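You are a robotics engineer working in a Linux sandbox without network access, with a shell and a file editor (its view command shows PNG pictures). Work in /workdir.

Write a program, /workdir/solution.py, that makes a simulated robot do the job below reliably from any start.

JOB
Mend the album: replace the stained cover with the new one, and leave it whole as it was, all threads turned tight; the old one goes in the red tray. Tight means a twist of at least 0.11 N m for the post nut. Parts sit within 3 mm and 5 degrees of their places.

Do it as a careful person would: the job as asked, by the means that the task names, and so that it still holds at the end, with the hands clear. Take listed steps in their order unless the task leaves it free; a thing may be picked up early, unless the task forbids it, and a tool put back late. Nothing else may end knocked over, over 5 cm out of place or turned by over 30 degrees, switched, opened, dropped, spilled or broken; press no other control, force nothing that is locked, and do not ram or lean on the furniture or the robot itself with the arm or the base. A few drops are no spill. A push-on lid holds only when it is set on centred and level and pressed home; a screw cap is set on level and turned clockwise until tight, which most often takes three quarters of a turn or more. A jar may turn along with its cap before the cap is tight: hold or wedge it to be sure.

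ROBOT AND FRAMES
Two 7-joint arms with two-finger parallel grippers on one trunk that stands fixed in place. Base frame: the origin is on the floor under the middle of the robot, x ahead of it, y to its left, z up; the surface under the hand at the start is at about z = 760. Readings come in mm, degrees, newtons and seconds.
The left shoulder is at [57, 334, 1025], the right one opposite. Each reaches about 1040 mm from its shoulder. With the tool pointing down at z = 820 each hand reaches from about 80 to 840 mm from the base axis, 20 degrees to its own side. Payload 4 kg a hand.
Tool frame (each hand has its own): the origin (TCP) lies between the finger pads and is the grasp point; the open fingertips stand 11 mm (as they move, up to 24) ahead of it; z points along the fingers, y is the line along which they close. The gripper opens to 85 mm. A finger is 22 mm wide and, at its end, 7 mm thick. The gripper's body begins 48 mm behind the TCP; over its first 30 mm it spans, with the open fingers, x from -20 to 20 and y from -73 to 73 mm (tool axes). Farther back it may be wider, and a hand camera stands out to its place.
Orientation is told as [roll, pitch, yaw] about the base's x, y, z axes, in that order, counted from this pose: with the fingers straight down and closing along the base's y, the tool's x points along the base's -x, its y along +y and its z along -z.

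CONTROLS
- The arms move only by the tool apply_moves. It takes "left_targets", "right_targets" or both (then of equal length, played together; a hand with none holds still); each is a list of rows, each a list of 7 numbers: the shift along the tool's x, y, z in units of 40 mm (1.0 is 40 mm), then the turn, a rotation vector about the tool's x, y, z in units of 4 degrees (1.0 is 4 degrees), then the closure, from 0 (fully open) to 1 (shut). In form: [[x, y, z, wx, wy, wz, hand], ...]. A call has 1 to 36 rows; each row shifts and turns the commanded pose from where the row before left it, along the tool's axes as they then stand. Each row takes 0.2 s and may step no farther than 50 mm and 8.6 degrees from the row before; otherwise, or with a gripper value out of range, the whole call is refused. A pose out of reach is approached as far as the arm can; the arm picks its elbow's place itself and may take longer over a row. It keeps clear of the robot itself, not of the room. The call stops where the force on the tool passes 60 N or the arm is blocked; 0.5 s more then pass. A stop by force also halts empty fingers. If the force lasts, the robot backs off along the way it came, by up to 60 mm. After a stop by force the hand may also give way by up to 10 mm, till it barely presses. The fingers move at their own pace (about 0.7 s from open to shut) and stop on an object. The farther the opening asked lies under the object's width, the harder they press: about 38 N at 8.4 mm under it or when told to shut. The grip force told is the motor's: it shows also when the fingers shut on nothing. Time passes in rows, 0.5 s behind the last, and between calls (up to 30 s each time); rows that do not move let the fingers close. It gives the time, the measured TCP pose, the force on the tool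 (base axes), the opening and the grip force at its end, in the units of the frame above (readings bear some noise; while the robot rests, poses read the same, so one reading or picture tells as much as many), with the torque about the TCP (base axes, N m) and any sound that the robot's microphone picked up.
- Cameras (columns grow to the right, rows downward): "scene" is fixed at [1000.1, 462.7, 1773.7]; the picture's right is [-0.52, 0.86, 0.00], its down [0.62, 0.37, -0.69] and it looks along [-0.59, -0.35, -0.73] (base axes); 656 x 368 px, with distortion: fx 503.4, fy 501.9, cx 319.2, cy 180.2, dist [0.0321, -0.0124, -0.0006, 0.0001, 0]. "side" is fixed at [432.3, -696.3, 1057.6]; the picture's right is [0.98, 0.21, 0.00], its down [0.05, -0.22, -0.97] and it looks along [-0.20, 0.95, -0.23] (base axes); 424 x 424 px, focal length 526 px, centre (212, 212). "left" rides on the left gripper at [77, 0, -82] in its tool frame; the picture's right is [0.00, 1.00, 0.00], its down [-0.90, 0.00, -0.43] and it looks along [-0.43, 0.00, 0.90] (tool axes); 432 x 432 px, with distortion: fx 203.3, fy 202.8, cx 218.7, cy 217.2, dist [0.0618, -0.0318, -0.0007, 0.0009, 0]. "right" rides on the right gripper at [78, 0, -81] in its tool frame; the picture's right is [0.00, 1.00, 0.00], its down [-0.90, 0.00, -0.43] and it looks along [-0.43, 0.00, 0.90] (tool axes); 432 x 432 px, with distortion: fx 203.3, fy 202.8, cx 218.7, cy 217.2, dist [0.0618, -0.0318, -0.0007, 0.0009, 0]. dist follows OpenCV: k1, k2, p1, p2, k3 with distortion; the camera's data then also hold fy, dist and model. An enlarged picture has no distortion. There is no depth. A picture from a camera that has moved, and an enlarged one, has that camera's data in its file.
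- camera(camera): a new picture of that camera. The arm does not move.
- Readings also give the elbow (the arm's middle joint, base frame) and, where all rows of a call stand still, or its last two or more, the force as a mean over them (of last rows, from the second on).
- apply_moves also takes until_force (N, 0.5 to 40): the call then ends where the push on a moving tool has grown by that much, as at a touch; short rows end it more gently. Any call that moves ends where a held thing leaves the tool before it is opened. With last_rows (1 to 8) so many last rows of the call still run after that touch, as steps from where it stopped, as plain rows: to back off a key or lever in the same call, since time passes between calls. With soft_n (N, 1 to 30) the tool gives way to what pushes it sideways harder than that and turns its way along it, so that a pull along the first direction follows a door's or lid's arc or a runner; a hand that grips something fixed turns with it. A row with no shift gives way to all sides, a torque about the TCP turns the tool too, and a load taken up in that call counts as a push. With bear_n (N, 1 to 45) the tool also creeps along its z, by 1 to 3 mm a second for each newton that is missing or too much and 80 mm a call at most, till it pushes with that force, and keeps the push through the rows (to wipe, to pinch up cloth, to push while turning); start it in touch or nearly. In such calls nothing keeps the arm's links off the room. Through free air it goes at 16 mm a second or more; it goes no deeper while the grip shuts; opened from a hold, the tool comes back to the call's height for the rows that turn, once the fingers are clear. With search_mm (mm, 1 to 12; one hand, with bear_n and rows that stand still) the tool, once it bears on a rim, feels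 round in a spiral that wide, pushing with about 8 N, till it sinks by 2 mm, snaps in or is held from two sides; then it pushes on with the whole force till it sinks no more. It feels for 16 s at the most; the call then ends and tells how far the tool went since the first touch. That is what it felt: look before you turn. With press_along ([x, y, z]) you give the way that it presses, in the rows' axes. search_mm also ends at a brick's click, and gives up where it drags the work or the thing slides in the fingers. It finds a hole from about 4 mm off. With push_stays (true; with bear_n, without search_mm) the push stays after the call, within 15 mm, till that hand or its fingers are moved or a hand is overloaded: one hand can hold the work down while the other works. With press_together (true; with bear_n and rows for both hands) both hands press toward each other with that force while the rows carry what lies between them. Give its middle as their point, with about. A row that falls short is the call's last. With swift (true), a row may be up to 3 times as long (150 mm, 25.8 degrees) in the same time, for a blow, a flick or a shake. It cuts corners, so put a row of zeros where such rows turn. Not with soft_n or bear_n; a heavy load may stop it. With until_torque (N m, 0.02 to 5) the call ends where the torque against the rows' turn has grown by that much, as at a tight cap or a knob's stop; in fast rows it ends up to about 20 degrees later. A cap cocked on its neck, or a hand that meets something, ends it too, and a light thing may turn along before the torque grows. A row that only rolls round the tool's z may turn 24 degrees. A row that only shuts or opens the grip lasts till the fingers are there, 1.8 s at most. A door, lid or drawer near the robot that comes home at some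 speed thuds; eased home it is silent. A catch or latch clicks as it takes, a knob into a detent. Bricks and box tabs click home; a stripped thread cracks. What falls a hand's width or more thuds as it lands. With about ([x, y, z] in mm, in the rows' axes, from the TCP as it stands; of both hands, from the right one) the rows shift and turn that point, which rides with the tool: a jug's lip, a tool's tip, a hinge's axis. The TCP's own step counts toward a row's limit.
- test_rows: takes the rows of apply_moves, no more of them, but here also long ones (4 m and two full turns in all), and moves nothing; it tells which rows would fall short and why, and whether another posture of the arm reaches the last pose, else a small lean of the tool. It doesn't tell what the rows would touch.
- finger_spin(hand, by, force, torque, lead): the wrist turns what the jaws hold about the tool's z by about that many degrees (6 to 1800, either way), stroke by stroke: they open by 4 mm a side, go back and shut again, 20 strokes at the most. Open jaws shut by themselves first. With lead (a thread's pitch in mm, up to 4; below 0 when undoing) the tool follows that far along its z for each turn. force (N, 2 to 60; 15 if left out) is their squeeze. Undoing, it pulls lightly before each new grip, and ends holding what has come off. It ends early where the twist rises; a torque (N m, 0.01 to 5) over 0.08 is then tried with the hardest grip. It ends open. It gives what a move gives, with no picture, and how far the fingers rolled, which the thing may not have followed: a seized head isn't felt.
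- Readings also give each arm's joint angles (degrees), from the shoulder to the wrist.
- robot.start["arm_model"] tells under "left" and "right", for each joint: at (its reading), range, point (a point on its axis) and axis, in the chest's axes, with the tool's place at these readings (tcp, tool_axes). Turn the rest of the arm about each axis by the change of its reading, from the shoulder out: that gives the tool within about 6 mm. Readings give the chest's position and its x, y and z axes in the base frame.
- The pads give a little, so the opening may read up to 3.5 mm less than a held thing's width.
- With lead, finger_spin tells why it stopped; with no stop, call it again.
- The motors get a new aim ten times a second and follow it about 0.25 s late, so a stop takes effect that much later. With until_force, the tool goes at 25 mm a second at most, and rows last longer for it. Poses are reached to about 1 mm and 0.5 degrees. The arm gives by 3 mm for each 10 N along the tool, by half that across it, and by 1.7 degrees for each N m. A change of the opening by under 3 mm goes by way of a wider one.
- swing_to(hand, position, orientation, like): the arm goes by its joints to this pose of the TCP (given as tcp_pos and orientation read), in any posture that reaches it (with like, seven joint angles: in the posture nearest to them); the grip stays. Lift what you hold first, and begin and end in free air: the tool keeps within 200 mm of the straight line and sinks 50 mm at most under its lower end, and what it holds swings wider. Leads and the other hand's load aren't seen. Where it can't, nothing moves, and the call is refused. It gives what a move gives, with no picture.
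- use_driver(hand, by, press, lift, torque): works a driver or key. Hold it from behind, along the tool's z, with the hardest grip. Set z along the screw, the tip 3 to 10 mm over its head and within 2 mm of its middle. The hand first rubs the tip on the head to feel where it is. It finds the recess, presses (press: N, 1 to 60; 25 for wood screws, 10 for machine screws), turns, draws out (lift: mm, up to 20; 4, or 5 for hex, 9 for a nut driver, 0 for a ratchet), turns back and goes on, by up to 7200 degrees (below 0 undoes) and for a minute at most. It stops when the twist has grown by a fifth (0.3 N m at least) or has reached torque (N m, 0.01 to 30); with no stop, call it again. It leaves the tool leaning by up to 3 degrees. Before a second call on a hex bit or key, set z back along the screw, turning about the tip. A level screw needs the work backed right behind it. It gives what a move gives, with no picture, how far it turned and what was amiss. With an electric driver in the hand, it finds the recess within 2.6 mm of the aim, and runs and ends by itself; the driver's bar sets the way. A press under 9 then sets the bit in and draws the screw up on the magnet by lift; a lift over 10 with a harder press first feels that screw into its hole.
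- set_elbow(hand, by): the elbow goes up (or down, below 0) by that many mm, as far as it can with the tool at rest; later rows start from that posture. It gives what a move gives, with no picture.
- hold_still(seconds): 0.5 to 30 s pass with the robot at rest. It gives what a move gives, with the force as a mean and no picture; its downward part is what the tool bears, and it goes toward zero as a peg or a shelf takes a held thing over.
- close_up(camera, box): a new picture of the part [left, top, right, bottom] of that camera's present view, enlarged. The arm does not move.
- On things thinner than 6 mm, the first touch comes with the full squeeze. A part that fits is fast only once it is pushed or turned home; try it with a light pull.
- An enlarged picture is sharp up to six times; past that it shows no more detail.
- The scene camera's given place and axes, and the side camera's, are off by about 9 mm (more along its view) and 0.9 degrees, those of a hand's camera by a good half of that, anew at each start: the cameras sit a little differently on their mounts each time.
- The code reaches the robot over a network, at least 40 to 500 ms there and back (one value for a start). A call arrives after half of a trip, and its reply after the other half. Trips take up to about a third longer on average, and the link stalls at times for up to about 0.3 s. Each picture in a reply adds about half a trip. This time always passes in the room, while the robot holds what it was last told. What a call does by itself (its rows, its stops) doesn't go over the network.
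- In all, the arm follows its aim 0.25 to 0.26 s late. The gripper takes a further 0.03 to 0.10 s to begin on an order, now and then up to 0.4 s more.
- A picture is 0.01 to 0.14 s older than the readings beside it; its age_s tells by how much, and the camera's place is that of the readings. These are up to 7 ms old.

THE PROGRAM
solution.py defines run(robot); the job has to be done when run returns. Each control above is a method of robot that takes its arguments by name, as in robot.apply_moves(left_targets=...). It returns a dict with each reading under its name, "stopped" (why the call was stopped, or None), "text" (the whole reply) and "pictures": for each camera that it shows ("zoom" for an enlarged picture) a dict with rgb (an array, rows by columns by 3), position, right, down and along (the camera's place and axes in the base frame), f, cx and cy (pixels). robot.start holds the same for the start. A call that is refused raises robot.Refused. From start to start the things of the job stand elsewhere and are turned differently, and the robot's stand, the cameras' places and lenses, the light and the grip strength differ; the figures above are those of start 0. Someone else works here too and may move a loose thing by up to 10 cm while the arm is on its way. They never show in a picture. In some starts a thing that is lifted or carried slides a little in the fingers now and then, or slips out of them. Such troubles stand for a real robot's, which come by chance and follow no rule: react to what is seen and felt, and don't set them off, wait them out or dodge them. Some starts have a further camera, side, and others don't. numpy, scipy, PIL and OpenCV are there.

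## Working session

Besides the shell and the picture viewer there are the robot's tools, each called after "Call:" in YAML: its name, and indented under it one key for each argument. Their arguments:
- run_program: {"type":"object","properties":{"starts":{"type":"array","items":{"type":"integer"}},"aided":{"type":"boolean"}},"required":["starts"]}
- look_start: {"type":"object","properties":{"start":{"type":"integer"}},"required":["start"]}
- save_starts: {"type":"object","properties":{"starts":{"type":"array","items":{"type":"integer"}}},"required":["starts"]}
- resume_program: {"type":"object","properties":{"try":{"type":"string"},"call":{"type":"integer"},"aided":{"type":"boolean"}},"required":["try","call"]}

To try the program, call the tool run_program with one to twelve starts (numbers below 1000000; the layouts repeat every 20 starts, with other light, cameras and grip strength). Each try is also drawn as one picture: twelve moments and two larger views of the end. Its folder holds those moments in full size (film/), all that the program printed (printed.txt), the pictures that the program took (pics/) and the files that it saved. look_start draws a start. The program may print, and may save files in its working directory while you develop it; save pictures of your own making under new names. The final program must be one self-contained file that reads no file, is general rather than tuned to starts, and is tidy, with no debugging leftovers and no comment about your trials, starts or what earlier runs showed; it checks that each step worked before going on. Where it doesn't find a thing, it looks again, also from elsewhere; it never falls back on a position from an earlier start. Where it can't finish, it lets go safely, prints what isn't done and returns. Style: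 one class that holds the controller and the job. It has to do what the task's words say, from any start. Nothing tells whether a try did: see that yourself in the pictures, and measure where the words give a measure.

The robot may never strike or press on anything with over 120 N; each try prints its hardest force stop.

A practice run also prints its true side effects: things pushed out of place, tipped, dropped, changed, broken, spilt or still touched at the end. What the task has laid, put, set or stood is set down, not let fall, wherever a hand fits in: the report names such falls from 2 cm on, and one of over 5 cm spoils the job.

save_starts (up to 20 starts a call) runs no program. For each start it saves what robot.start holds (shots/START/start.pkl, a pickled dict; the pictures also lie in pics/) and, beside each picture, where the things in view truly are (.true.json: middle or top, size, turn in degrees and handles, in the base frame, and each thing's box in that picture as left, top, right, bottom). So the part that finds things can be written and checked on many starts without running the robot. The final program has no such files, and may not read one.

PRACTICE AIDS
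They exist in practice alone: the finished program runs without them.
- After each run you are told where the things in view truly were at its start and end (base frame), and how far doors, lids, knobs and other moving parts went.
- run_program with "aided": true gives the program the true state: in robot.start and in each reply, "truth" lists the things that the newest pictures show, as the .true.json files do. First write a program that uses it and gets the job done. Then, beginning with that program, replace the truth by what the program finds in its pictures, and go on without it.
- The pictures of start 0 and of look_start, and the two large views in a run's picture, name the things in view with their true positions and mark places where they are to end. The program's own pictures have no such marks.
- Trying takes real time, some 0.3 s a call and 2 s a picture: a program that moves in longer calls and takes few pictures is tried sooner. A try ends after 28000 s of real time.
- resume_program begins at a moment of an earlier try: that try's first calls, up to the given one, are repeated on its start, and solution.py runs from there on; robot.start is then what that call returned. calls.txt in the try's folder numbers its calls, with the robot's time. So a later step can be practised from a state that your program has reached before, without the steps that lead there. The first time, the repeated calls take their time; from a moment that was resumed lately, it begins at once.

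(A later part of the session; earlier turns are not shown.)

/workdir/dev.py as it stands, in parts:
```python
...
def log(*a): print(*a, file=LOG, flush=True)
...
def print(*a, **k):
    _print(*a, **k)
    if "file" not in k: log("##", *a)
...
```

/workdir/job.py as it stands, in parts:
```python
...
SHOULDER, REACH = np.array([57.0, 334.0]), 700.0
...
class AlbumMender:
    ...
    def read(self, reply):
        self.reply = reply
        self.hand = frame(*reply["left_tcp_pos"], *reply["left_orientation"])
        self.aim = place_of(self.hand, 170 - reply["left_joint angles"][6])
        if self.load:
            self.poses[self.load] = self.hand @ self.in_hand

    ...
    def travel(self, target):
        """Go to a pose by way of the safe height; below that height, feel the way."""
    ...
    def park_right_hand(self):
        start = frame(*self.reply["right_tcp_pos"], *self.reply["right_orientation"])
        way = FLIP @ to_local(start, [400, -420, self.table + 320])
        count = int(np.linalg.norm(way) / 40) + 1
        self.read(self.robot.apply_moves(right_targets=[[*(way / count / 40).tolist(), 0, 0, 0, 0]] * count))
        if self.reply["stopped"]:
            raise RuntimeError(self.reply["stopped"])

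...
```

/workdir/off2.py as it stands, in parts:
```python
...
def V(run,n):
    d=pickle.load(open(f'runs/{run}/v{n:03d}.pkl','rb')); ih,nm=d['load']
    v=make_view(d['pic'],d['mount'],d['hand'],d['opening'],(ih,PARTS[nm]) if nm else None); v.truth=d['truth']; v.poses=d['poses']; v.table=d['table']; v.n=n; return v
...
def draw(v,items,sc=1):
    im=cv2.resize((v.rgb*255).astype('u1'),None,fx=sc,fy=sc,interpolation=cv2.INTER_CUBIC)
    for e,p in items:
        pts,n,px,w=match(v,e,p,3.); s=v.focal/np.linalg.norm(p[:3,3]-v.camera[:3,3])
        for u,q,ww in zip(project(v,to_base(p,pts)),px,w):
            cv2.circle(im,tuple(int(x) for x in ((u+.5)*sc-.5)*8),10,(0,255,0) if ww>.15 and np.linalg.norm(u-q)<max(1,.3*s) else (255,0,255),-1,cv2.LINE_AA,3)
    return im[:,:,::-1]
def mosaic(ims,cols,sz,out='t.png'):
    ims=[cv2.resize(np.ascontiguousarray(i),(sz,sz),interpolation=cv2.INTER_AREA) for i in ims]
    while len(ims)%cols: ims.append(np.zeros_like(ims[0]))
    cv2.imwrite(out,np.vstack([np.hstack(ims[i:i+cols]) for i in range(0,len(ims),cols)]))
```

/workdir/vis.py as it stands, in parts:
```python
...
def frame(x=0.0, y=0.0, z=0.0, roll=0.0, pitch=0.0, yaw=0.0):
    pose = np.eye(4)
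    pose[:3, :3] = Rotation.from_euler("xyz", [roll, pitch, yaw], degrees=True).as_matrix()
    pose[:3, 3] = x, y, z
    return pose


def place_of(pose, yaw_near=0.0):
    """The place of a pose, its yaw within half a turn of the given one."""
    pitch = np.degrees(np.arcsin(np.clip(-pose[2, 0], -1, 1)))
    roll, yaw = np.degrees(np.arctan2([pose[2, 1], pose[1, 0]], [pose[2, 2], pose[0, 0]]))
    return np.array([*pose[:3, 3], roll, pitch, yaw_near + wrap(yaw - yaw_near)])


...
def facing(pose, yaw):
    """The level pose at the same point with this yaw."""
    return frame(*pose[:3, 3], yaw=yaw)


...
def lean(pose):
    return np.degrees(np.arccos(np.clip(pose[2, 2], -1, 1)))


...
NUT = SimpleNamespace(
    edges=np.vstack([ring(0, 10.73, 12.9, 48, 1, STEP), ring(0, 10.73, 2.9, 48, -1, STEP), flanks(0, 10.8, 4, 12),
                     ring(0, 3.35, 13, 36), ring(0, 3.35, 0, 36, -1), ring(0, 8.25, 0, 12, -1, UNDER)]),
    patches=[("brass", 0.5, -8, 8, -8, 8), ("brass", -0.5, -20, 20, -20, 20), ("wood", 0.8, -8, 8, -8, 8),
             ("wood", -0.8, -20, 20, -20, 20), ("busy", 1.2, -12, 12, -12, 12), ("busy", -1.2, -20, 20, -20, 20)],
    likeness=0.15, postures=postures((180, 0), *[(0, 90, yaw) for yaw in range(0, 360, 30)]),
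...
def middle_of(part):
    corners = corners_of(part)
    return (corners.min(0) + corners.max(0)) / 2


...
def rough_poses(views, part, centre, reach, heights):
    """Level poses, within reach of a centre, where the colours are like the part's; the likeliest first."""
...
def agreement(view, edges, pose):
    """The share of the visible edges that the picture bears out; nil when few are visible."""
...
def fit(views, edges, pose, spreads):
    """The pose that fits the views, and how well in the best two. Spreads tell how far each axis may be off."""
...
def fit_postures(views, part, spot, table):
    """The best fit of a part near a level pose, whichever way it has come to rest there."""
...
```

```bash
cd /workdir && cat > x2.py <<'E'
def experiment(m, k):
    m.park_right_hand()
    J = lambda: np.round(m.reply["left_joint angles"]).astype(int).tolist()
    if k == 0: log([(j["range"]) for j in m.robot.start["arm_model"]["left"]["joints"]] if "joints" in m.robot.start["arm_model"]["left"] else m.robot.start["arm_model"]["left"])
    P = [(440, 80), (490, 190), (340, 250), (560, 0), (330, 20)][k]
    p = np.r_[P, 880]
    def go(tag, pose):
        m.travel(pose); e = place_of(np.linalg.inv(pose) @ m.hand)
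        log(tag, place_of(pose, 135)[3:], J(), np.round(m.reply["left_elbow"]), "" if abs(e).max() < 2 else f"MISS {e} {m.reply['text'][:260]}")
    go("start", frame(*p)); j0 = m.reply["left_joint angles"]
    out = np.degrees(np.arctan2(*(p[:2] - SHOULDER)[::-1]))
    for side in (90, 270):
        for pitch in (-40, 55):
            go("level", frame(*p, yaw=out + side)); go("lean ", frame(*p, pitch=pitch, yaw=out + side)); go("back ", frame(*p, yaw=0)); go("turn ", frame(*p, yaw=268))
            t = m.reply["t"]
            try:
                m.read(m.robot.swing_to(hand="left", position=p.tolist(), orientation=[0, 0, 0], like=j0)); log("swing", J(), round(m.reply["t"] - t, 1), m.aim)
            except m.robot.Refused as e: log("refused", e)
E
cat vis.py job.py dev.py x2.py > solution.py
```

```text
(no output)
```

Call:
run_program:
  starts: [0,1,2,3]
  aided: true

```text
start 0: the program ran to its end; ended at 127 s after 23 calls; force stops 0; side effects: none; picture: runs/020_start0/film.png
truly, at the start (base frame, mm): album middle [430.0, 85.0, 784.0], turned -113.0 degrees; new cover middle [362.0, 274.0, 777.0], turned -99.0 degrees; spine strip middle [447.0, 125.0, 796.0], turned -113.0 degrees; post nut middle [409.0, 141.0, 805.0], turned -113.0 degrees; post nut middle [486.0, 108.0, 805.0], turned -113.0 degrees; stained cover middle [430.0, 85.0, 787.0], turned -113.0 degrees; red tray top [377.0, -120.0, 764.0], turned -90.0 degrees; blank board middle [615.0, -30.0, 761.0], turned 2.0 degrees; red tray middle [377.0, -120.0, 771.0], turned -90.0 degrees; blank board middle [620.0, 70.0, 761.0], turned -3.0 degrees; pencil middle [745.0, 0.0, 764.0], turned 82.0 degrees; cover board middle [615.0, 220.0, 761.0], turned -87.0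 degrees; thread roll middle [802.0, -177.0, 783.0], turned -78.0 degrees; eraser middle [730.0, 160.0, 766.0], turned -70.0 degrees; bone folder middle [725.0, 288.0, 763.0], turned -82.0 degrees; ruler middle [795.0, 100.0, 761.0], turned -88.0 degrees
truly, at the end (base frame, mm): album middle [430.0, 85.0, 784.0], turned -113.0 degrees; new cover middle [362.0, 274.0, 777.0], turned -99.0 degrees; spine strip middle [447.0, 125.0, 796.0], turned -113.0 degrees; post nut middle [409.0, 141.0, 805.0], turned -113.0 degrees; post nut middle [486.0, 108.0, 805.0], turned -113.0 degrees; stained cover middle [430.0, 85.0, 787.0], turned -113.0 degrees; red tray top [377.0, -120.0, 764.0], turned -90.0 degrees; blank board middle [620.0, 70.0, 761.0], turned -3.0 degrees; blank board middle [615.0, -30.0, 761.0], turned 2.0 degrees; red tray middle [377.0, -120.0, 771.0], turned -90.0 degrees; cover board middle [615.0, 220.0, 761.0], turned -87.0 degrees; eraser middle [730.0, 160.0, 766.0], turned -70.0 degrees; pencil middle [745.0, 0.0, 764.0], turned 82.0 degrees; ruler middle [795.0, 100.0, 761.0], turned -88.0 degrees; bone folder middle [725.0, 288.0, 763.0], turned -82.0 degrees; red thread middle [618.0, -551.0, 763.0]
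robot time 127.4 real 91 views 0 calls 17

start 1: the program ran to its end; ended at 146 s after 24 calls; force stops 0; side effects: none; picture: runs/020_start1/film.png
truly, at the start (base frame, mm): album middle [528.0, 35.0, 784.0], turned -85.0 degrees; new cover middle [447.0, 220.0, 777.0], turned -82.0 degrees; spine strip middle [524.0, 78.0, 796.0], turned -85.0 degrees; post nut middle [482.0, 74.0, 805.0], turned -85.0 degrees; post nut middle [565.0, 82.0, 805.0], turned -85.0 degrees; stained cover middle [528.0, 35.0, 787.0], turned -85.0 degrees; red tray top [477.0, -170.0, 764.0], turned -90.0 degrees; red tray middle [477.0, -170.0, 771.0], turned -90.0 degrees; cover rest middle [447.0, 220.0, 766.0], turned 8.0 degrees; cover board middle [715.0, 170.0, 761.0], turned -87.0 degrees; blank board middle [715.0, -80.0, 761.0], turned 2.0 degrees
truly, at the end (base frame, mm): album middle [528.0, 35.0, 784.0], turned -85.0 degrees; new cover middle [447.0, 220.0, 777.0], turned -82.0 degrees; spine strip middle [524.0, 78.0, 796.0], turned -85.0 degrees; post nut middle [482.0, 74.0, 805.0], turned -85.0 degrees; post nut middle [565.0, 82.0, 805.0], turned -85.0 degrees; stained cover middle [528.0, 35.0, 787.0], turned -85.0 degrees; red tray top [477.0, -170.0, 764.0], turned -90.0 degrees; cover rest middle [447.0, 220.0, 766.0], turned 8.0 degrees; cover board middle [715.0, 170.0, 761.0], turned -87.0 degrees; blank board middle [720.0, 20.0, 761.0], turned -3.0 degrees; bone folder middle [825.0, 238.0, 763.0], turned -82.0 degrees; eraser middle [830.0, 110.0, 766.0], turned -70.0 degrees; blank board middle [715.0, -80.0, 761.0], turned 2.0 degrees; red tray middle [477.0, -170.0, 771.0], turned -90.0 degrees; ruler middle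 [895.0, 50.0, 761.0], turned -88.0 degrees; pencil middle [845.0, -50.0, 764.0], turned 82.0 degrees
robot time 145.5 real 105 views 0 calls 17

start 2: the program ran to its end; ended at 131 s after 24 calls; force stops 0; side effects: none; picture: runs/020_start2/film.png
truly, at the start (base frame, mm): album middle [388.0, 83.0, 784.0], turned -55.0 degrees; new cover middle [431.0, 265.0, 777.0], turned -68.0 degrees; spine strip middle [363.0, 118.0, 796.0], turned -55.0 degrees; post nut middle [329.0, 94.0, 805.0], turned -55.0 degrees; post nut middle [398.0, 142.0, 805.0], turned -55.0 degrees; stained cover middle [388.0, 83.0, 787.0], turned -55.0 degrees; red tray top [377.0, -120.0, 764.0], turned -90.0 degrees; red tray middle [377.0, -120.0, 771.0], turned -90.0 degrees; blank board middle [615.0, -30.0, 761.0], turned 2.0 degrees; cover board middle [615.0, 220.0, 761.0], turned -87.0 degrees; blank board middle [620.0, 70.0, 761.0], turned -3.0 degrees; bone folder middle [725.0, 288.0, 763.0], turned -82.0 degrees
truly, at the end (base frame, mm): album middle [388.0, 83.0, 784.0], turned -55.0 degrees; new cover middle [431.0, 265.0, 777.0], turned -68.0 degrees; spine strip middle [363.0, 118.0, 796.0], turned -55.0 degrees; post nut middle [329.0, 94.0, 805.0], turned -55.0 degrees; post nut middle [398.0, 142.0, 805.0], turned -55.0 degrees; stained cover middle [388.0, 83.0, 787.0], turned -55.0 degrees; red tray top [377.0, -120.0, 764.0], turned -90.0 degrees; cover board middle [615.0, 220.0, 761.0], turned -87.0 degrees; blank board middle [620.0, 70.0, 761.0], turned -3.0 degrees; red tray middle [377.0, -120.0, 771.0], turned -90.0 degrees; bone folder middle [725.0, 288.0, 763.0], turned -82.0 degrees; red thread middle [618.0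, -551.0, 763.0]; blank board middle [615.0, -30.0, 761.0], turned 2.0 degrees; red thread tail middle [608.0, -571.0, 763.0]; eraser middle [730.0, 160.0, 766.0], turned -70.0 degrees
robot time 131.1 real 99 views 0 calls 17

start 3: the program ran to its end; ended at 131 s after 23 calls; force stops 0; side effects: none; picture: runs/020_start3/film.png
truly, at the start (base frame, mm): album middle [488.0, -36.0, 784.0], turned -104.0 degrees; new cover middle [545.0, 131.0, 777.0], turned -105.0 degrees; spine strip middle [499.0, 6.0, 796.0], turned -104.0 degrees; post nut middle [458.0, 16.0, 805.0], turned -104.0 degrees; post nut middle [540.0, -4.0, 805.0], turned -104.0 degrees; stained cover middle [488.0, -36.0, 787.0], turned -104.0 degrees; red tray top [477.0, -220.0, 764.0], turned -90.0 degrees; red tray middle [477.0, -220.0, 771.0], turned -90.0 degrees; cover board middle [715.0, 120.0, 761.0], turned -87.0 degrees; blank board middle [720.0, -30.0, 761.0], turned -3.0 degrees
truly, at the end (base frame, mm): album middle [488.0, -36.0, 784.0], turned -104.0 degrees; new cover middle [545.0, 131.0, 777.0], turned -105.0 degrees; spine strip middle [499.0, 6.0, 796.0], turned -104.0 degrees; post nut middle [458.0, 16.0, 805.0], turned -104.0 degrees; post nut middle [540.0, -4.0, 805.0], turned -104.0 degrees; stained cover middle [488.0, -36.0, 787.0], turned -104.0 degrees; red tray top [477.0, -220.0, 764.0], turned -90.0 degrees; blank board middle [720.0, -30.0, 761.0], turned -3.0 degrees; cover board middle [715.0, 120.0, 761.0], turned -87.0 degrees; blank board middle [715.0, -130.0, 761.0], turned 2.0 degrees; red tray middle [477.0, -220.0, 771.0], turned -90.0 degrees; eraser middle [830.0, 60.0, 766.0], turned -70.0 degrees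; pencil middle [845.0, -100.0, 764.0], turned 82.0 degrees; bone folder middle [825.0, 188.0, 763.0], turned -82.0 degrees; ruler middle [895.0, 0.0, 761.0], turned -88.0 degrees
robot time 131.2 real 95 views 0 calls 17
```

```bash
cd /workdir && for r in 0 1 2 3; do grep -v "play t" runs/020_start$r/log.txt | sed -E "s/ +/ /g; s/\. / /g; s/, / /g" | cut -c1-420; done
```

```text
layout 0 [461.2 288.0 1056.5]
{'at': [-39.1 26.33 -68.37 87.91 24.59 82.4 149.52] 'range': [[-175.0 175.0] [-126.0 126.0] [-175.0 175.0] [2.0 145.0] [-175.0 175.0] [-117.0 117.0] [-175.0 175.0]] 'point': [[60.0 330.0 -128.4] [56.6 334.2 0.0] [125.0 398.0 188.6] [194.8 451.6 379.7] [370.3 341.7 355.2] [460.7 288.4 341.3] [460.9 288.1 173.9]] 'axis': [[0.0 0.0 -1.0] [-0.6307 0.776 0.0] [0.3442 0.2797 0.8963] [0.4141 0.8115 -0.4123] [0.8547 -0.5025 
start [ 0 -0 0.] [1 42 -53 98 38 60 114] [ 336 333 1342.] 
level [ 0 -0 56.4] [9 36 -38 98 26 55 67] [ 303 300 1366.] 
lean [ 0 -40 56.4] [45 43 -20 94 50 76 35] [ 265 134 1336.] 
back [ 0 -0 0.] [2 40 -50 98 36 59 115] [ 332 329 1350.] 
turn [ 0 -0 268.] [47 31 21 100 -14 52 -108] [ 213 175 1388.] 
swing [1 41 -52 98 37 60 114] 11.9 [440.4 79.7 880.4 0.1 0.1 0 ]
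level [ 0 -0 56.4] [9 36 -37 98 26 55 68] [ 299 296 1368.] 
lean [ 0 55 56.4] [-27 67 -60 89 1 62 105] [ 400 510 1195.] 
back [ 0 -0 0.] [0 43 -55 98 39 61 112] [ 341 341 1338.] 
turn [ 0 -0 268.] [44 30 16 100 -10 51 -112] [ 214 187 1384.] 
swing [1 42 -53 98 38 60 114] 12.1 [439.9 79.6 880.4 -0.2 -0.1 0.1]
level [ 0 -0 236.4] [40 30 10 99 -7 52 -84] [ 225 195 1387.] 
lean [ 0 -40 236.4] [6 42 -7 94 -35 67 -47] [ 336 308 1338.] 
back [ 0 -0 0.] [0 42 -54 98 39 60 112] [ 340 335 1341.] 
turn [ 0 -0 268.] [44 31 16 100 -10 52 -112] [ 220 184 1388.] 
swing [1 42 -53 98 38 60 113] 12.1 [439.8 79.5 879.6 0 -0 0.1]
level [ 0 -0 236.4] [40 30 10 100 -6 51 -83] [ 227 198 1389.] 
lean [ 0 55 236.4] [82 53 33 92 26 67 -128] [ 117 -4 1273.] 
back [ 0 -0 0.] [47 31 20 100 167 -52 -21] [ 211 176 1384.] 
turn [ 0 -0 268.] [51 32 26 100 163 -53 74] [ 204 158 1384.] 
swing [1 41 -52 98 37 60 114] 7.5 [439.9 79.7 880 0.1 -0.3 0 ]
## robot time 127.4 real 91 views 0 calls 17
layout 1 [468.8 274.9 1073.8]
start [ 0 -0 0.] [4 32 -21 99 14 52 150] [ 280 321 1383.] 
level [ 0 -0 71.6] [16 30 -2 100 1 51 90] [ 261 278 1388.] 
lean [ 0 -40 71.6] [53 41 18 96 30 62 52] [ 232 110 1339.] 
back [ 0 -0 0.] [2 32 -23 99 15 52 148] [ 284 327 1382.] 
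turn [ 0 -0 268.] [50 37 50 101 -33 57 -76] [ 230 140 1359.] 
swing [4 32 -22 99 14 52 149] 12.1 [490.2 189.7 879.5 0.2 0.2 0.3]
level [ 0 -0 71.6] [16 30 -2 100 2 50 89] [ 261 276 1388.] 
lean [ 0 55 71.6] [-25 52 -24 90 -32 70 134] [ 358 476 1281.] 
back [ 0 -0 0.] [2 32 -23 99 16 52 148] [ 281 330 1383.] 
turn [ 0 -0 268.] [50 37 49 101 -32 58 -76] [ 233 139 1360.] 
swing [4 32 -20 99 14 52 150] 12.2 [489.9 190.1 879.9 0.2 0.2 0.1]
level [ 0 -0 251.6] [48 35 46 101 -30 56 -61] [ 233 154 1365.] 
lean [ 0 -40 251.6] [12 43 29 95 -53 81 -31] [ 350 278 1328.] 
back [ 0 -0 0.] [1 33 -25 99 17 52 147] [ 282 330 1380.] 
turn [ 0 -0 268.] [48 36 47 101 -31 57 -78] [ 232 151 1366.] 
swing [3 32 -22 99 14 52 150] 12.2 [490.1 190.2 880.5 -0.2 0.1 -0.1]
level [ 0 -0 251.6] [48 35 46 101 -30 56 -62] [ 233 152 1365.] 
lean [ 0 55 251.6] [82 67 67 93 -6 62 -98] [ 122 -56 1180.] 
back [ 0 -0 0.] [37 32 28 100 162 -53 -1] [ 241 199 1380.] 
turn [ 0 -0 268.] [58 86 119 102 101 -118 -176] [ 296 -18 1048.] MISS [ -0.7 -1.3 -0.3 0.1 0.2 -44.9] t: 126.7
left_tcp_pos: [488.7 190.7 879.7]
left_orientation: [0.1 0.2 -136.9]
left_contact_force: [-1.2 0.4 0.0]
left_torque: [0.0 -0.02 0.01]
left_opening: 85.3
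left_gripper_force: 0.1
left_joint angles: [57.6 86.0 119.3 101.6 100.7 -117.5 -175.
swing [4 32 -21 99 14 52 149] 18.8 [489.9 190.1 880.4 0.1 -0.2 0.2]
## robot time 145.5 real 105 views 0 calls 17
layout 2 [433.0 328.6 1089.5]
start [ 0 -0 0.] [-39 36 -79 127 46 55 112] [ 242 493 1366.] 
level [ 0 -0 73.5] [-29 24 -58 127 29 44 58] [ 198 415 1415.] 
lean [ 0 -40 73.5] [23 35 -38 122 50 74 12] [ 280 244 1370.] 
back [ 0 -0 0.] [-37 33 -74 127 42 52 117] [ 230 475 1382.] 
turn [ 0 -0 268.] [11 13 -6 128 2 38 -106] [ 154 319 1435.] 
swing [-39 37 -79 127 46 55 112] 11.8 [340.2 250.1 880.1 0.1 -0 0.2]
level [ 0 -0 73.5] [-30 23 -58 127 29 44 59] [ 195 418 1414.] 
lean [ 0 55 73.5] [-67 68 -71 117 13 54 99] [ 201 693 1186.] 
back [ 0 -0 0.] [-39 41 -82 127 49 59 108] [ 262 506 1348.] 
turn [ 0 -0 268.] [5 14 -13 128 5 38 -110] [ 157 326 1431.] 
swing [-39 37 -79 127 46 55 112] 11.9 [339.8 250.3 879.4 -0.3 -0.1 0 ]
level [ 0 -0 253.5] [5 14 -12 128 5 39 -94] [ 162 325 1431.] 
lean [ 0 -40 253.5] [-40 33 -31 121 -23 52 -45] [ 229 483 1382.] 
back [ 0 -0 0.] [-40 49 -91 127 55 67 100] [ 288 542 1307.] 
turn [ 0 -0 268.] [-3 14 -22 128 8 39 -112] [ 165 340 1434.] 
swing [-39 37 -79 127 46 55 112] 12.1 [340 250.4 880.2 -0.1 -0 0.1]
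level [ 0 -0 253.5] [7 13 -11 128 4 39 -94] [ 156 325 1434.] 
lean [ 0 55 253.5] [63 40 9 119 38 67 -158] [ 185 93 1352.] 
back [ 0 -0 0.] [48 25 -19 144 73 54 -155] [ 182 201 1405.] MISS [ 0.8 0.1 -1.1 -12.4 42.5 -162.6] t: 115.0
left_tcp_pos: [340.8 250.1 878.9]
left_orientation: [-12.4 42.5 -162.6]
left_contact_force: [0.0 0.0 0.5]
left_mean force: [-0.33 -0.12 -0.24]
left_torque: [-0.01 0.03 0.04]
left_opening: 85.3
left_gripper_force: 0.0
left_joint angles: [47.6
turn [ 0 -0 268.] [2 14 -17 128 6 39 -111] [ 161 334 1433.] 
swing [-39 37 -79 126 46 56 112] 11.9 [340.2 249.5 879.7 0 0.2 0 ]
## robot time 131.1 real 99 views 0 calls 17
layout 3 [443.0 123.2 1043.7]
start [ 0 -0 0.] [21 50 -27 65 22 70 133] [ 360 218 1297.] 
level [ 0 -0 56.4] [27 48 -14 65 11 68 83] [ 345 195 1303.] 
lean [ 0 -40 56.4] [54 56 4 60 35 79 61] [ 270 51 1257.] 
back [ 0 -0 0.] [21 50 -27 65 22 69 133] [ 362 220 1298.] 
turn [ 0 -0 268.] [50 50 36 66 -29 72 -103] [ 276 84 1289.] 
swing [20 51 -28 64 23 70 133] 12.7 [560 0.1 879.7 -0 0.3 0.2]
level [ 0 -0 56.4] [26 48 -16 66 13 67 82] [ 345 198 1304.] 
lean [ 0 55 56.4] [-3 69 -38 54 -17 80 111] [ 451 360 1178.] 
back [ 0 -0 0.] [21 50 -27 65 22 70 133] [ 363 221 1297.] 
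turn [ 0 -0 268.] [50 50 36 66 -28 72 -104] [ 275 86 1290.] 
swing [20 50 -28 65 23 70 132] 12.8 [559.6 0.1 880.2 -0.1 0.1 0.1]
level [ 0 -0 236.4] [47 49 28 66 -23 70 -75] [ 282 100 1297.] 
lean [ 0 -40 236.4] [19 56 10 61 -46 84 -56] [ 389 220 1261.] 
back [ 0 -0 0.] [23 76 -4 12 -18 118 -43] [ 438 171 1128.] MISS [ -0.5 0.4 0.9 0.2 -32.5 -166.5] t: 73.9
left_tcp_pos: [559.5 0.4 880.9]
left_orientation: [0.2 -32.5 -166.5]
left_contact_force: [-0.2 -0.4 -0.1]
left_torque: [-0.03 0.0 -0.01]
left_opening: 85.1
left_gripper_force: 0.1
left_joint angles: [23.2 76.0 -4.1 11.5 -17.9 117.5 -43.4]
turn [ 0 -0 268.] [43 48 20 66 -16 68 -111] [ 293 121 1305.] 
swing [20 51 -28 65 23 70 132] 13.1 [559.9 0.1 879.6 -0 0.1 0.1]
level [ 0 -0 236.4] [47 49 28 66 -22 70 -75] [ 282 102 1301.] 
lean [ 0 55 236.4] [75 70 51 57 6 78 -104] [ 167 -51 1164.] 
back [ 0 -0 0.] [8 63 -68 64 56 84 115] [ 430 282 1220.] 
turn [ 0 -0 268.] [27 48 -13 65 10 68 -128] [ 340 194 1308.] 
swing [21 50 -28 65 22 70 132] 14.0 [559.8 0.2 879.9 0 -0 0.3]
## robot time 131.2 real 95 views 0 calls 17
```

```bash
cd /workdir
./lg 019_start2 1 140 | grep -v "settle 0.6" | cut -c1-130; echo =====; ./lg 019_start7 58 100
```

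```text
layout 2 [433.0, 328.6, 1089.5]
get_ready [stained cover] t=0.0
 touch_table [] t=8.4
 free_spots [near nut] t=8.4
 spot [330.2 180. 760. -15. ]
 play t=24.9 52 {uforce: 2.5} [328.4 180.9 783.9 -0. 0.1 -15.1] F[0.5, 0.8, 1.0] T0.01 op 0.3 
 play t=26.5 5 {bear_n: 3} [328.5 180.8 783.9 0.1 0.2 -15.1] F[-1.49, 0.99, 3.11] T0.05 op 0.3 
 calibrate [] t=28.5
 fit v[3] stained cover q=0.98 [365.8 116.9 778. -0.3 0.6 34.6] err [2.3 -1.4 -3.3] yaw -0.4
 fit v[4] stained cover q=0.86 [366. 116.9 778.8 0.5 0.2 34.7] err [2.5 -1.5 -3.1] yaw -0.3
 fit v[5] stained cover q=0.97 [364. 120.7 777.6 -0.4 -0.2 34.7] err [0.4 2.4 -3.6] yaw -0.3
 fit v[6] stained cover q=0.87 [360.3 118.6 777.7 -0.3 -0.4 34.7] err [-3.3 0.3 -3.6] yaw -0.3
 calibrate -> True
table 759.9 mount [2.3 -1. -4.4 -0.3 ]
examine [tray] t=53.0
 fit v[8, 9, 10, 11] tray q=0.99 [375.3 -122.1 759.9 0.2] err [-1.7 -2.1 -0.1] yaw 0.2
 examine -> True
find_supply [new cover] t=67.9
 examine [new cover] t=80.0
 fit v[13, 14, 15, 16] new cover q=1.00 [414.7 305.2 771.8 22. ] err [-0.2 0.3 0.3] yaw 0.0
 examine -> True
take_off [near nut] t=95.8
 free_spots [near nut] t=95.8
 spot [332.1 168. 759.9 120. ]
 fit v[18] stained cover q=0.84 [363.3 118. 781.8 34.7] err [-0.2 -0.3 0.3] yaw -0.3
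 fit v[19] near nut q=0.89 [328.8 94.2 798.9 34.7] err [-0.2 0.2 0.4] yaw -0.3
 unscrew [near nut] t=126.5
 play t=132.3 5 {uforce: 4} [328.8 93.2 845. -0. -0.2 -20.2] F[0.2, -0.8, 0.5] T0.0 op 28.9 
 fit v[20] near nut q=0.95 [328.4 94.3 798.9 34.7] err [-0.6 0.3 0.4] yaw -0.3
 settle 0.8 n=2 [-0.0, 0.53, 0.1, 0.0, 0.3, 0.2]
 play t=137.0 6 {uforce: 2.5} [328.6 94.1 827.1 0. -0.3 -20.1] F[0.8, -0.7, 0.1] T0.02 op 28.9 
 fit v[21] near nut q=0.91 [328.3 94. 798.9 34.7] err [-0.7 -0. 0.4] yaw -0.3
 play t=140.3 6 {bear_n: 9} [328.5 94.3 827. 0.1 -0. 9.6] F[0.0, 1.9, 8.4] T0.01 op 21.0 
 fit v[22] near nut q=0.92 [327.7 93.6 799.7 34.7] err [-0.3 -0.4 0.2] yaw 72.7
 fit v[23] near nut q=0.90 [327.1 93.4 800.5 34.7] err [0.1 0.4 0. ] yaw 144.7
 fit v[24] near nut q=0.91 [325.8 92. 801.3 34.7] err [-0.2 0. -0.2] yaw -143.3
 fit v[25] near nut q=0.88 [325.7 91.6 802.1 34.7] err [-0.3 -0.4 -0.4] yaw -71.3
 fit v[26] near nut q=0.92 [325.7 90.6 802.9 34.7] err [-0.3 -0.4 0.4] yaw 0.7
 fit v[27] near nut q=0.86 [326.7 89.9 803.7 34.7] err [-0.3 -0.1 0.2] yaw 72.7
 is_threaded [] t=232.8
 play t=235.1 9 {} [326.4 90.4 835.1 -0.3 -0.3 268.2] F[-0.15, 0.1, -3.94] T-0.01 op 20.8 
 is_threaded -> True
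 fit v[28] near nut q=0.88 [326.8 89.4 804.5 34.7] err [-0.2 0.4 -0. ] yaw 143.7
 is_threaded [] t=248.1
 play t=250.4 9 {} [325.2 90.3 838.2 0.2 0.3 267.9] F[-0.02, 0.0, -0.29] T-0.04 op 20.9 
 is_threaded -> False
 set_down [] t=251.6
 settle 1.5 n=0 [-0.5, 0.72, 0.1, -0.2, 0.1, 0.3]
 play t=260.2 18 {uforce: 2.5} [332.4 167.5 788.5 0.2 -0.1 119.8] F[-1.0, -0.1, 0.3] T-0.01 op 20.9 
 fit v[29] near nut q=0.98 [332.2 168.1 760.1 0.2 -0.1 119.8] err [0.3 0.1 0.6] yaw 89.8
screw_on [near nut] t=264.5
 fit v[30] stained cover q=0.82 [359.4 115.5 781.7 38.7] err [0.3 -0.1 0.2] yaw 0.7
 fit v[31] near nut q=1.00 [331.9 167.9 760.1 0.2 -0.1 119.8] err [-0.1 -0.1 0.6] yaw 89.8
 pick [near nut] t=271.1
 best_grasp [near nut] t=271.1
 clearance 4.0 [332. 168. 788.1 0.2 -0.1 119.8]
 play t=278.2 11 {uforce: 4} [333. 167.2 807.8 0.1 -0.3 119.9] F[-0.2, -0.3, 0.1] T0.0 op 29.2 
 fit v[32] near nut q=0.97 [332. 168.2 760.1 0.2 -0.1 119.8] err [0.1 0.2 0.6] yaw 89.8
 settle 0.8 n=1 [-0.8, -0.03, 0.2, -0.0, 0.2, -0.1]
 play t=281.6 6 {uforce: 2.5} [330.4 168.4 787.8 0.2 -0.3 119.9] F[0.0, -0.1, -0.5] T0.04 op 29.2 
 start_nut [near nut] t=285.2
 fit v[33] stained cover q=0.95 [359.4 115.3 781.6 38.6] err [0.3 -0.2 0.1] yaw 0.6
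 fit v[34] posts q=0.97 [325.8 89.4 759.9 -92. ] 
 gauge_nut [near nut] t=295.5
 play t=298.8 4 {uforce: 4} [348.2 107.1 836.3 0.2 0.1 268.2] F[0.5, 0.2, -0.3] T0.01 op 20.7 
 play t=300.7 7 {uforce: 2.5} [349.2 106. 827.1 0.2 0.1 268.2] F[0.0, 1.4, 0.5] T0.03 op 20.7 
 play t=302.0 4 {bear_n: 3} [350. 105.1 827.1 0.2 0.1 268.2] F[-0.55, 0.24, 2.5] T0.02 op 20.7 
 in hand [-1.2 0. -28.2]
 lower_on_posts [] t=302.0
 fit v[35] near nut q=0.97 [324.3 89.8 817.5 0.2 0.1 -91.9] err [0.3 -0.2 -0. ] yaw 90.1
 settle 0.3 n=10 [0.15, -0.53, -0.48, -0.2, -0.09, -0.2]
 play t=317.2 5 {uforce: 2.5} [326.4 88.9 833. 0.2 0.1 268.2] F[-1.0, 1.1, -0.3] T0.01 op 20.7 
 play t=318.8 5 {bear_n: 3.5} [326.6 88.5 833. 0.2 0.1 268.2] F[-1.39, 0.81, 3.2] T0.0 op 20.7 
 lower_on_posts -> True
 play t=326.9 36 {bear_n: 7, utorque: 0.2} [327.9 89.3 832. -0.1 -0. -20. ] F[-2.3, 1.0, 6.7] T0.01 op 20.7 
 is_threaded [] t=326.9
 play t=329.3 9 {} [327.9 89.9 834.4 -0.2 0.2 -20.4] F[0.34, 0.2, -3.12] T-0.01 op 20.7 
 is_threaded -> True
 start_nut -> True
 tighten [near nut] t=335.8
 fit v[36] near nut q=0.93 [326.1 90.8 804.1 -92. ] err [-0.9 -0.2 -0.4] yaw 18.0
 play t=347.5 13 {bear_n: 9, utorque: 0.22} [326.1 90.6 831.3 -0. -0.2 -19.7] F[-2.3, 2.0, 9.3] T0.0 op 21.0 
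 fit v[37] near nut q=0.97 [326.2 90.9 803.3 -92. ] err [0.2 -0.1 -0.2] yaw -54.0
 play t=367.0 12 {bear_n: 9, utorque: 0.22} [325.9 90.4 830.9 0. -0.2 -19.8] F[-0.5, 1.7, 6.8] T0.03 op 20.6 
 fit v[38] near nut q=0.95 [326.1 90.4 802.5 -92. ] err [0.1 0.4 0. ] yaw -126.0
 play t=385.3 12 {bear_n: 9, utorque: 0.22} [325.8 90.7 829.2 -0.2 0.1 -20. ] F[-2.4, 1.4, 7.1] T0.02 op 20.9 
 fit v[39] near nut q=0.97 [325.9 90.5 801.7 -92. ] err [-0.1 0.5 0.2] yaw 161.0
 play t=402.8 13 {bear_n: 9, utorque: 0.22} [325.6 90.5 829.2 0. -0.1 -19.9] F[-1.3, 1.3, 7.4] T0.01 op 20.8 
 fit v[40] near nut q=0.97 [325.3 90.6 800.9 -92. ] err [-0.7 0.6 0.4] yaw 89.0
 play t=419.0 12 {bear_n: 9, utorque: 0.22} [324.7 91. 828. 0. -0.2 -20. ] F[-1.5, 1.0, 6.8] T0.0 op 20.5 
 fit v[41] near nut q=0.99 [324.7 90.8 800.1 -92. ] err [-0.3 -0.2 -0.4] yaw 17.0
 play t=435.4 36 {bear_n: 9, utorque: 0.22} [325.5 90.5 827.3 0.1 -0.2 -20.1] F[1.0, 1.1, 8.3] T-0.02 op 20.6 
 fit v[42] near nut q=0.96 [324.9 90.7 799.3 -92. ] err [-0.1 -0.3 -0.2] yaw -54.0
 play t=451.0 36 {bear_n: 9, utorque: 0.22} [324.5 90.8 826.5 -0.1 -0. 106.1] F[-0.3, -0.4, 0.6] T-0.11 op 20.7 asked; the command
 play t=452.0 2 {bear_n: 9} [324.7 90.8 826.4 0. 0.2 102.6] F[-1.6, 0.4, 11.2] T0.19 op 21.0 
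 play t=453.0 2 {bear_n: 9} [324.5 90.4 826.2 -0.1 0.1 98.8] F[-2.1, 0.8, 8.7] T0.21 op 21.0 
 STATE end [(album, [384.0, 84.0, 784.0], -51.0, 0), (spine str, [357.0, 117.0, 796.0], -51.0, 0), (post nut, [325.0, 91.0, 805.0]
## robot time 455.5 real 927 views 43 calls 164
=====
 fit v[29] near nut q=1.00 [489.3 203.6 760.2 0.2 -0. 90.1] err [-0.7 -0.4 0.7] yaw 126.1
pull_clear [near nut] t=253.1
## The fingers have no room at the near nut; pulling it clear.
 way_out [near nut] t=253.1
 way_out -> [20. 0. 0.]
 play t=261.3 11 {uforce: 4} [489. 203.5 811.1 0. -0.2 0.2] F[0.4, -0.3, -0.1] T-0.01 op 0.3 
 play t=263.7 11 {uforce: 2.5} [488.3 203.5 796.7 0. -0.2 0.1] F[-0.8, -0.6, 0.3] T0.0 op 0.3 
 play t=265.9 8 {bear_n: 5} [509.3 202.8 796.9 -0.1 -0.1 0.1] F[-0.6, 0.3, 3.9] T0.02 op 0.3 
examine [near nut] t=267.6
 fit v[34, 35, 36, 37] near nut q=0.72 [507.3 203.3 759.8 0.4 1.9 -0. ] err [-0.5 -0.8 0.3] yaw 37.0
 fit v[38, 39, 40, 41] near nut q=0.46 [371.1 158.8 805.5 -172.8 87.8 -179.1] err [-84.4 9.1 0.3] yaw -173.1 lean 92
 fit v[42, 43, 44, 45] near nut q=0.47 [459.9 109.1 781.8 6.6 80. -119.6] err [-5.9 -45.1 -22. ] yaw -113.6 lean 80
 examine -> True
 fit v[46] new cover q=0.91 [431.5 329.4 772.1 23.9] err [-0.1 -0.9 0.6] yaw -0.1
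pull_clear [new cover] t=359.9
## The fingers have no room at the new cover; pulling it clear.
 way_out [new cover] t=359.9
 way_out -> [20. 0. 0.]
 play t=366.4 10 {uforce: 4} [449.8 289.6 815.4 -0.2 0.2 -0.2] F[-0.7, 0.9, -0.2] T0.0 op 0.0 
 play t=369.1 11 {uforce: 2.5} [449.2 289.4 798.8 -0.1 0.2 -0.1] F[-0.1, 0.4, 1.2] T-0.01 op 0.0 
 play t=371.3 8 {bear_n: 5} [469.2 289.7 798.7 -0.1 0.2 -0.1] F[-2.3, -1.2, 6.1] T-0.01 op 0.0 
examine [new cover] t=373.0
 fit v[47, 48, 49, 50] new cover q=0.99 [449.4 329.7 771.8 24.2] err [0. -0.5 0.3] yaw 0.2
 examine -> True
## robot time 386.4 real 686 views 50 calls 118
```

```bash
cd /workdir && for r in 8 9 10 11; do echo == $r; grep -E "##|fit v\[[0-9]+, |clearance|examine ->|REACH" runs/019_start$r/log.txt | sed -E "s/ +/ /g; s/\[ /[/g; s/ moved \[[^]]*\]//; s/fit v\[([0-9]+)[^]]*\]/v\1/" | grep -v "examine -> True" | cut -c1-130 | tail -n +3; done
```

```text
== 8
 clearance 4.0 [485.9 160.1 789.1 -0.2 0.2 90. ]
## Trouble: INJECTED drop of the near nut at [512. 206. 846.].
 v40 near nut q=0.90 [512.2 205.7 759.7 0. -0. -0. ] err [0.2 -0.3 0.2] yaw 67.0 tilt 0
 clearance 4.0 [512.2 205.7 787.9 0. -0. -0. ]
 clearance 4.0 [488. 169.6 787.7 0.1 -0.1 90.2]
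## Trouble: INJECTED drop of the near nut at [489. 171. 846.].
 v56 near nut q=0.84 [445.3 155. 772.6 -179.7 0. -0. ] err [-0.7 0. 0.1] yaw -16.0 tilt 180 lean 180
 clearance 2.3 [440.1 158. 784.8 0. -0. 150. ]
## The near nut has toppled; turning it over.
 v65 near nut q=0.87 [495.4 173.4 772.6 179.8 0. 0. ] err [-0.6 0.4 0.1] yaw 46.0 tilt 180 lean 180
 clearance 4.0 [492.3 164.9 786.3 0. -40. 69.9]
## The near nut has toppled; turning it over.
 v74 near nut q=0.97 [412.1 -46.2 770.1 175.1 89.6 -120.9] err [-0. -0.3 0.1] yaw 175.1 tilt 90 lean 90
 clearance 4.0 [415.6 -39. 790.1 0. -0. -116. ]
## The near nut has toppled; turning it over.
 v83 near nut q=0.97 [490.4 175.4 759.7 0. -0. -0. ] err [-0.6 0.4 0.2] yaw -177.0 tilt 0
 clearance 4.0 [490.4 175.4 787.9 0. -0. -0. ]
## robot time 705.6 real 1222 views 88 calls 245
== 9
 clearance 4.0 [512.4 72.4 787.9 0. 0.1 90.3]
## Trouble: INJECTED drop of the near nut at [512. 72. 821.].
 v40 near nut q=0.94 [512.7 72.1 759.9 0. -0. -0. ] err [0.7 0.1 0.4] yaw 70.0 tilt 0
 clearance 4.0 [512.7 72.1 788.1 0. -0. 60. ]
 clearance 4.0 [576.5 71.2 788.1 0.2 -0.2 90.3]
## Trouble: INJECTED drop of the near nut at [577. 71. 826.].
 v56 near nut q=0.96 [576.8 72. 760.3 0. -0. -0. ] err [-0.2 0. 0.8] yaw 33.0 tilt 0
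 clearance 4.0 [576.8 72. 788.1 0. -0. 15. ]
 clearance 4.0 [516.7 71.7 788.3 -0.1 0.1 89.8]
## Trouble: INJECTED drop of the near nut at [580. 72. 848.].
 v72 near nut q=0.91 [579.9 72.3 759.9 0. -0. -0. ] err [-0.1 0.3 0.4] yaw -15.0 tilt 0
 clearance 4.0 [579.9 72.3 788.1 0. -0. -0. ]
 clearance 4.0 [516.5 67.9 788.2 0.1 0.1 74.9]
## Trouble: INJECTED drop of the near nut at [597. 65. 846.].
 v88 near nut q=0.93 [572.4 67.2 760. 0. -0. -0. ] err [0.4 0.2 0.5] yaw -76.0 tilt 0
 clearance 4.0 [572.4 67.2 788.1 0. -0. -0. ]
## robot time 651.8 real 1025 views 93 calls 244
== 10
 clearance 4.0 [401.4 72.1 787.8 0.1 0. 104.8]
## Trouble: INJECTED drop of the near nut at [402. 73. 821.].
 v40 near nut q=0.89 [400.9 72.9 759.6 0. -0. -0. ] err [-0.1 -0.1 0.1] yaw 1.0 tilt 0
 clearance 4.0 [400.9 72.9 787.9 0. -0. -0. ]
 clearance 4.0 [361.3 108.9 787.8 0.1 0. -14.8]
## Trouble: INJECTED drop of the near nut at [380. 95. 847.].
 v56 near nut q=0.94 [371.7 102.5 759.5 0. -0. -0. ] err [-0.3 -0.5 -0. ] yaw -11.0 tilt 0
 clearance 4.0 [371.7 102.5 787.9 0. -0. -0. ]
 clearance 4.0 [396.6 67.9 787.8 -0.2 -0.2 119.9]
## Trouble: INJECTED drop of the near nut at [397. 68. 834.].
 v72 near nut q=0.93 [397.4 68. 759.5 0. -0. -0. ] err [-0.6 -0. -0. ] yaw -148.0 tilt 0
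 clearance 4.0 [397.4 68. 787.9 0. -0. -0. ]
 clearance 4.0 [361.6 111.4 787.7 -0.1 -0.2 -14.9]
## Trouble: INJECTED drop of the near nut at [362. 111. 813.].
 v88 near nut q=0.89 [361.1 111.7 759.3 0. -0. 0. ] err [0.1 -0.3 -0.2] yaw -137.0 tilt 0
 clearance 4.0 [361.1 111.7 787.9 0. -0. 0. ]
## robot time 655.7 real 1058 views 93 calls 248
== 11
 clearance 4.0 [488.1 120.1 787.7 0.5 0.1 104.8]
## Trouble: INJECTED drop of the near nut at [488. 120. 845.].
 v40 near nut q=0.93 [488.1 118.8 759.4 0. -0. 0. ] err [0.1 -0.2 -0.1] yaw 21.0 tilt 0
 clearance 4.0 [488.1 118.8 787.8 0. -0. 15. ]
 clearance 4.0 [439.6 124.4 787.9 0.2 -0. -30.1]
## Trouble: the near nut slipped out of the fingers.
 v56 near nut q=0.91 [462.3 159.3 772.4 -180. 0.2 0. ] err [0.2 0.3 -0.1] yaw 175.0 tilt 180 lean 180
 clearance 4.0 [465.8 167.6 786.1 0. -40. -113.3]
## The near nut has toppled; turning it over.
 v65 near nut q=0.90 [489.9 124.4 770. 176.1 89.3 60. ] err [0. 0.6 -0.1] yaw -4.0 tilt 90 lean 91
 clearance 4.0 [486.3 117.2 789.9 0. -0. 63.9]
## The near nut has toppled; turning it over.
## Trouble: INJECTED drop of the near nut at [448. 138. 849.].
 v76 near nut q=0.86 [456.5 136.9 770. 23.9 89.9 21.2] err [-0. 0.6 0. ] yaw 24.2 tilt 90 lean 90
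 clearance 4.0 [464.5 136.5 790. 0. -0. 177.3]
## The near nut has toppled; turning it over.
 v85 near nut q=0.94 [531.6 139.2 759.4 0. -0. 0. ] err [0.6 0.2 -0.1] yaw 41.0 tilt 0
 clearance 4.0 [531.6 139.2 787.8 0. -0. 45. ]
## robot time 655.0 real 1064 views 90 calls 233
```

```bash
cd /workdir && grep -n "v\[62" runs/019_start8/log.txt | cut -c1-10; awk '/v\[62/{f=1} f' runs/019_start8/log.txt | head -16 | sed -E "s/ +/ /g" | cut -c1-150; cat > t2.py <<'E'
from off2 import *
vs=[V('019_start7',n) for n in (34,35,36,37)]
M=frame(*middle_of(NUT))
sp=rough_poses([V('019_start7',n) for n in (30,31,32,33)],NUT,(489,203),110,760+np.arange(0,48,6)); print([place_of(s)[:3] for s in sp])
p,q=fit_postures(vs,NUT,sp[0],760); print(place_of(p),q,[agreement(v,NUT.edges,p) for v in vs])
p2,q=fit(vs,NUT.edges,facing(p,0),(1,1,1,0,0,0)); print(place_of(p2),q,[agreement(v,NUT.edges,p2) for v in vs])
mosaic([draw(v,[(NUT.edges,p)]) for v in vs],4,400)
E
python t2.py
```

```text
[array([506.5, 204. , 760. ]), array([461.5, 150. , 802. ]), array([386.5, 163.5, 802. ]), array([454., 102., 778.]), array([475. , 145.5, 784. ]), array([436. , 151.5, 790. ])]
[507.31 203.3  759.76   0.38   1.75  -0.  ] 0.7236842105263157 [0.4782608695652174, 0.8859649122807017, 0.5614035087719298, 0.4]
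[507.62 203.25 759.76   0.    -0.     0.  ] 0.6622807017543859 [0.4956521739130435, 0.7631578947368421, 0.5614035087719298, 0.35964912280701755]
```

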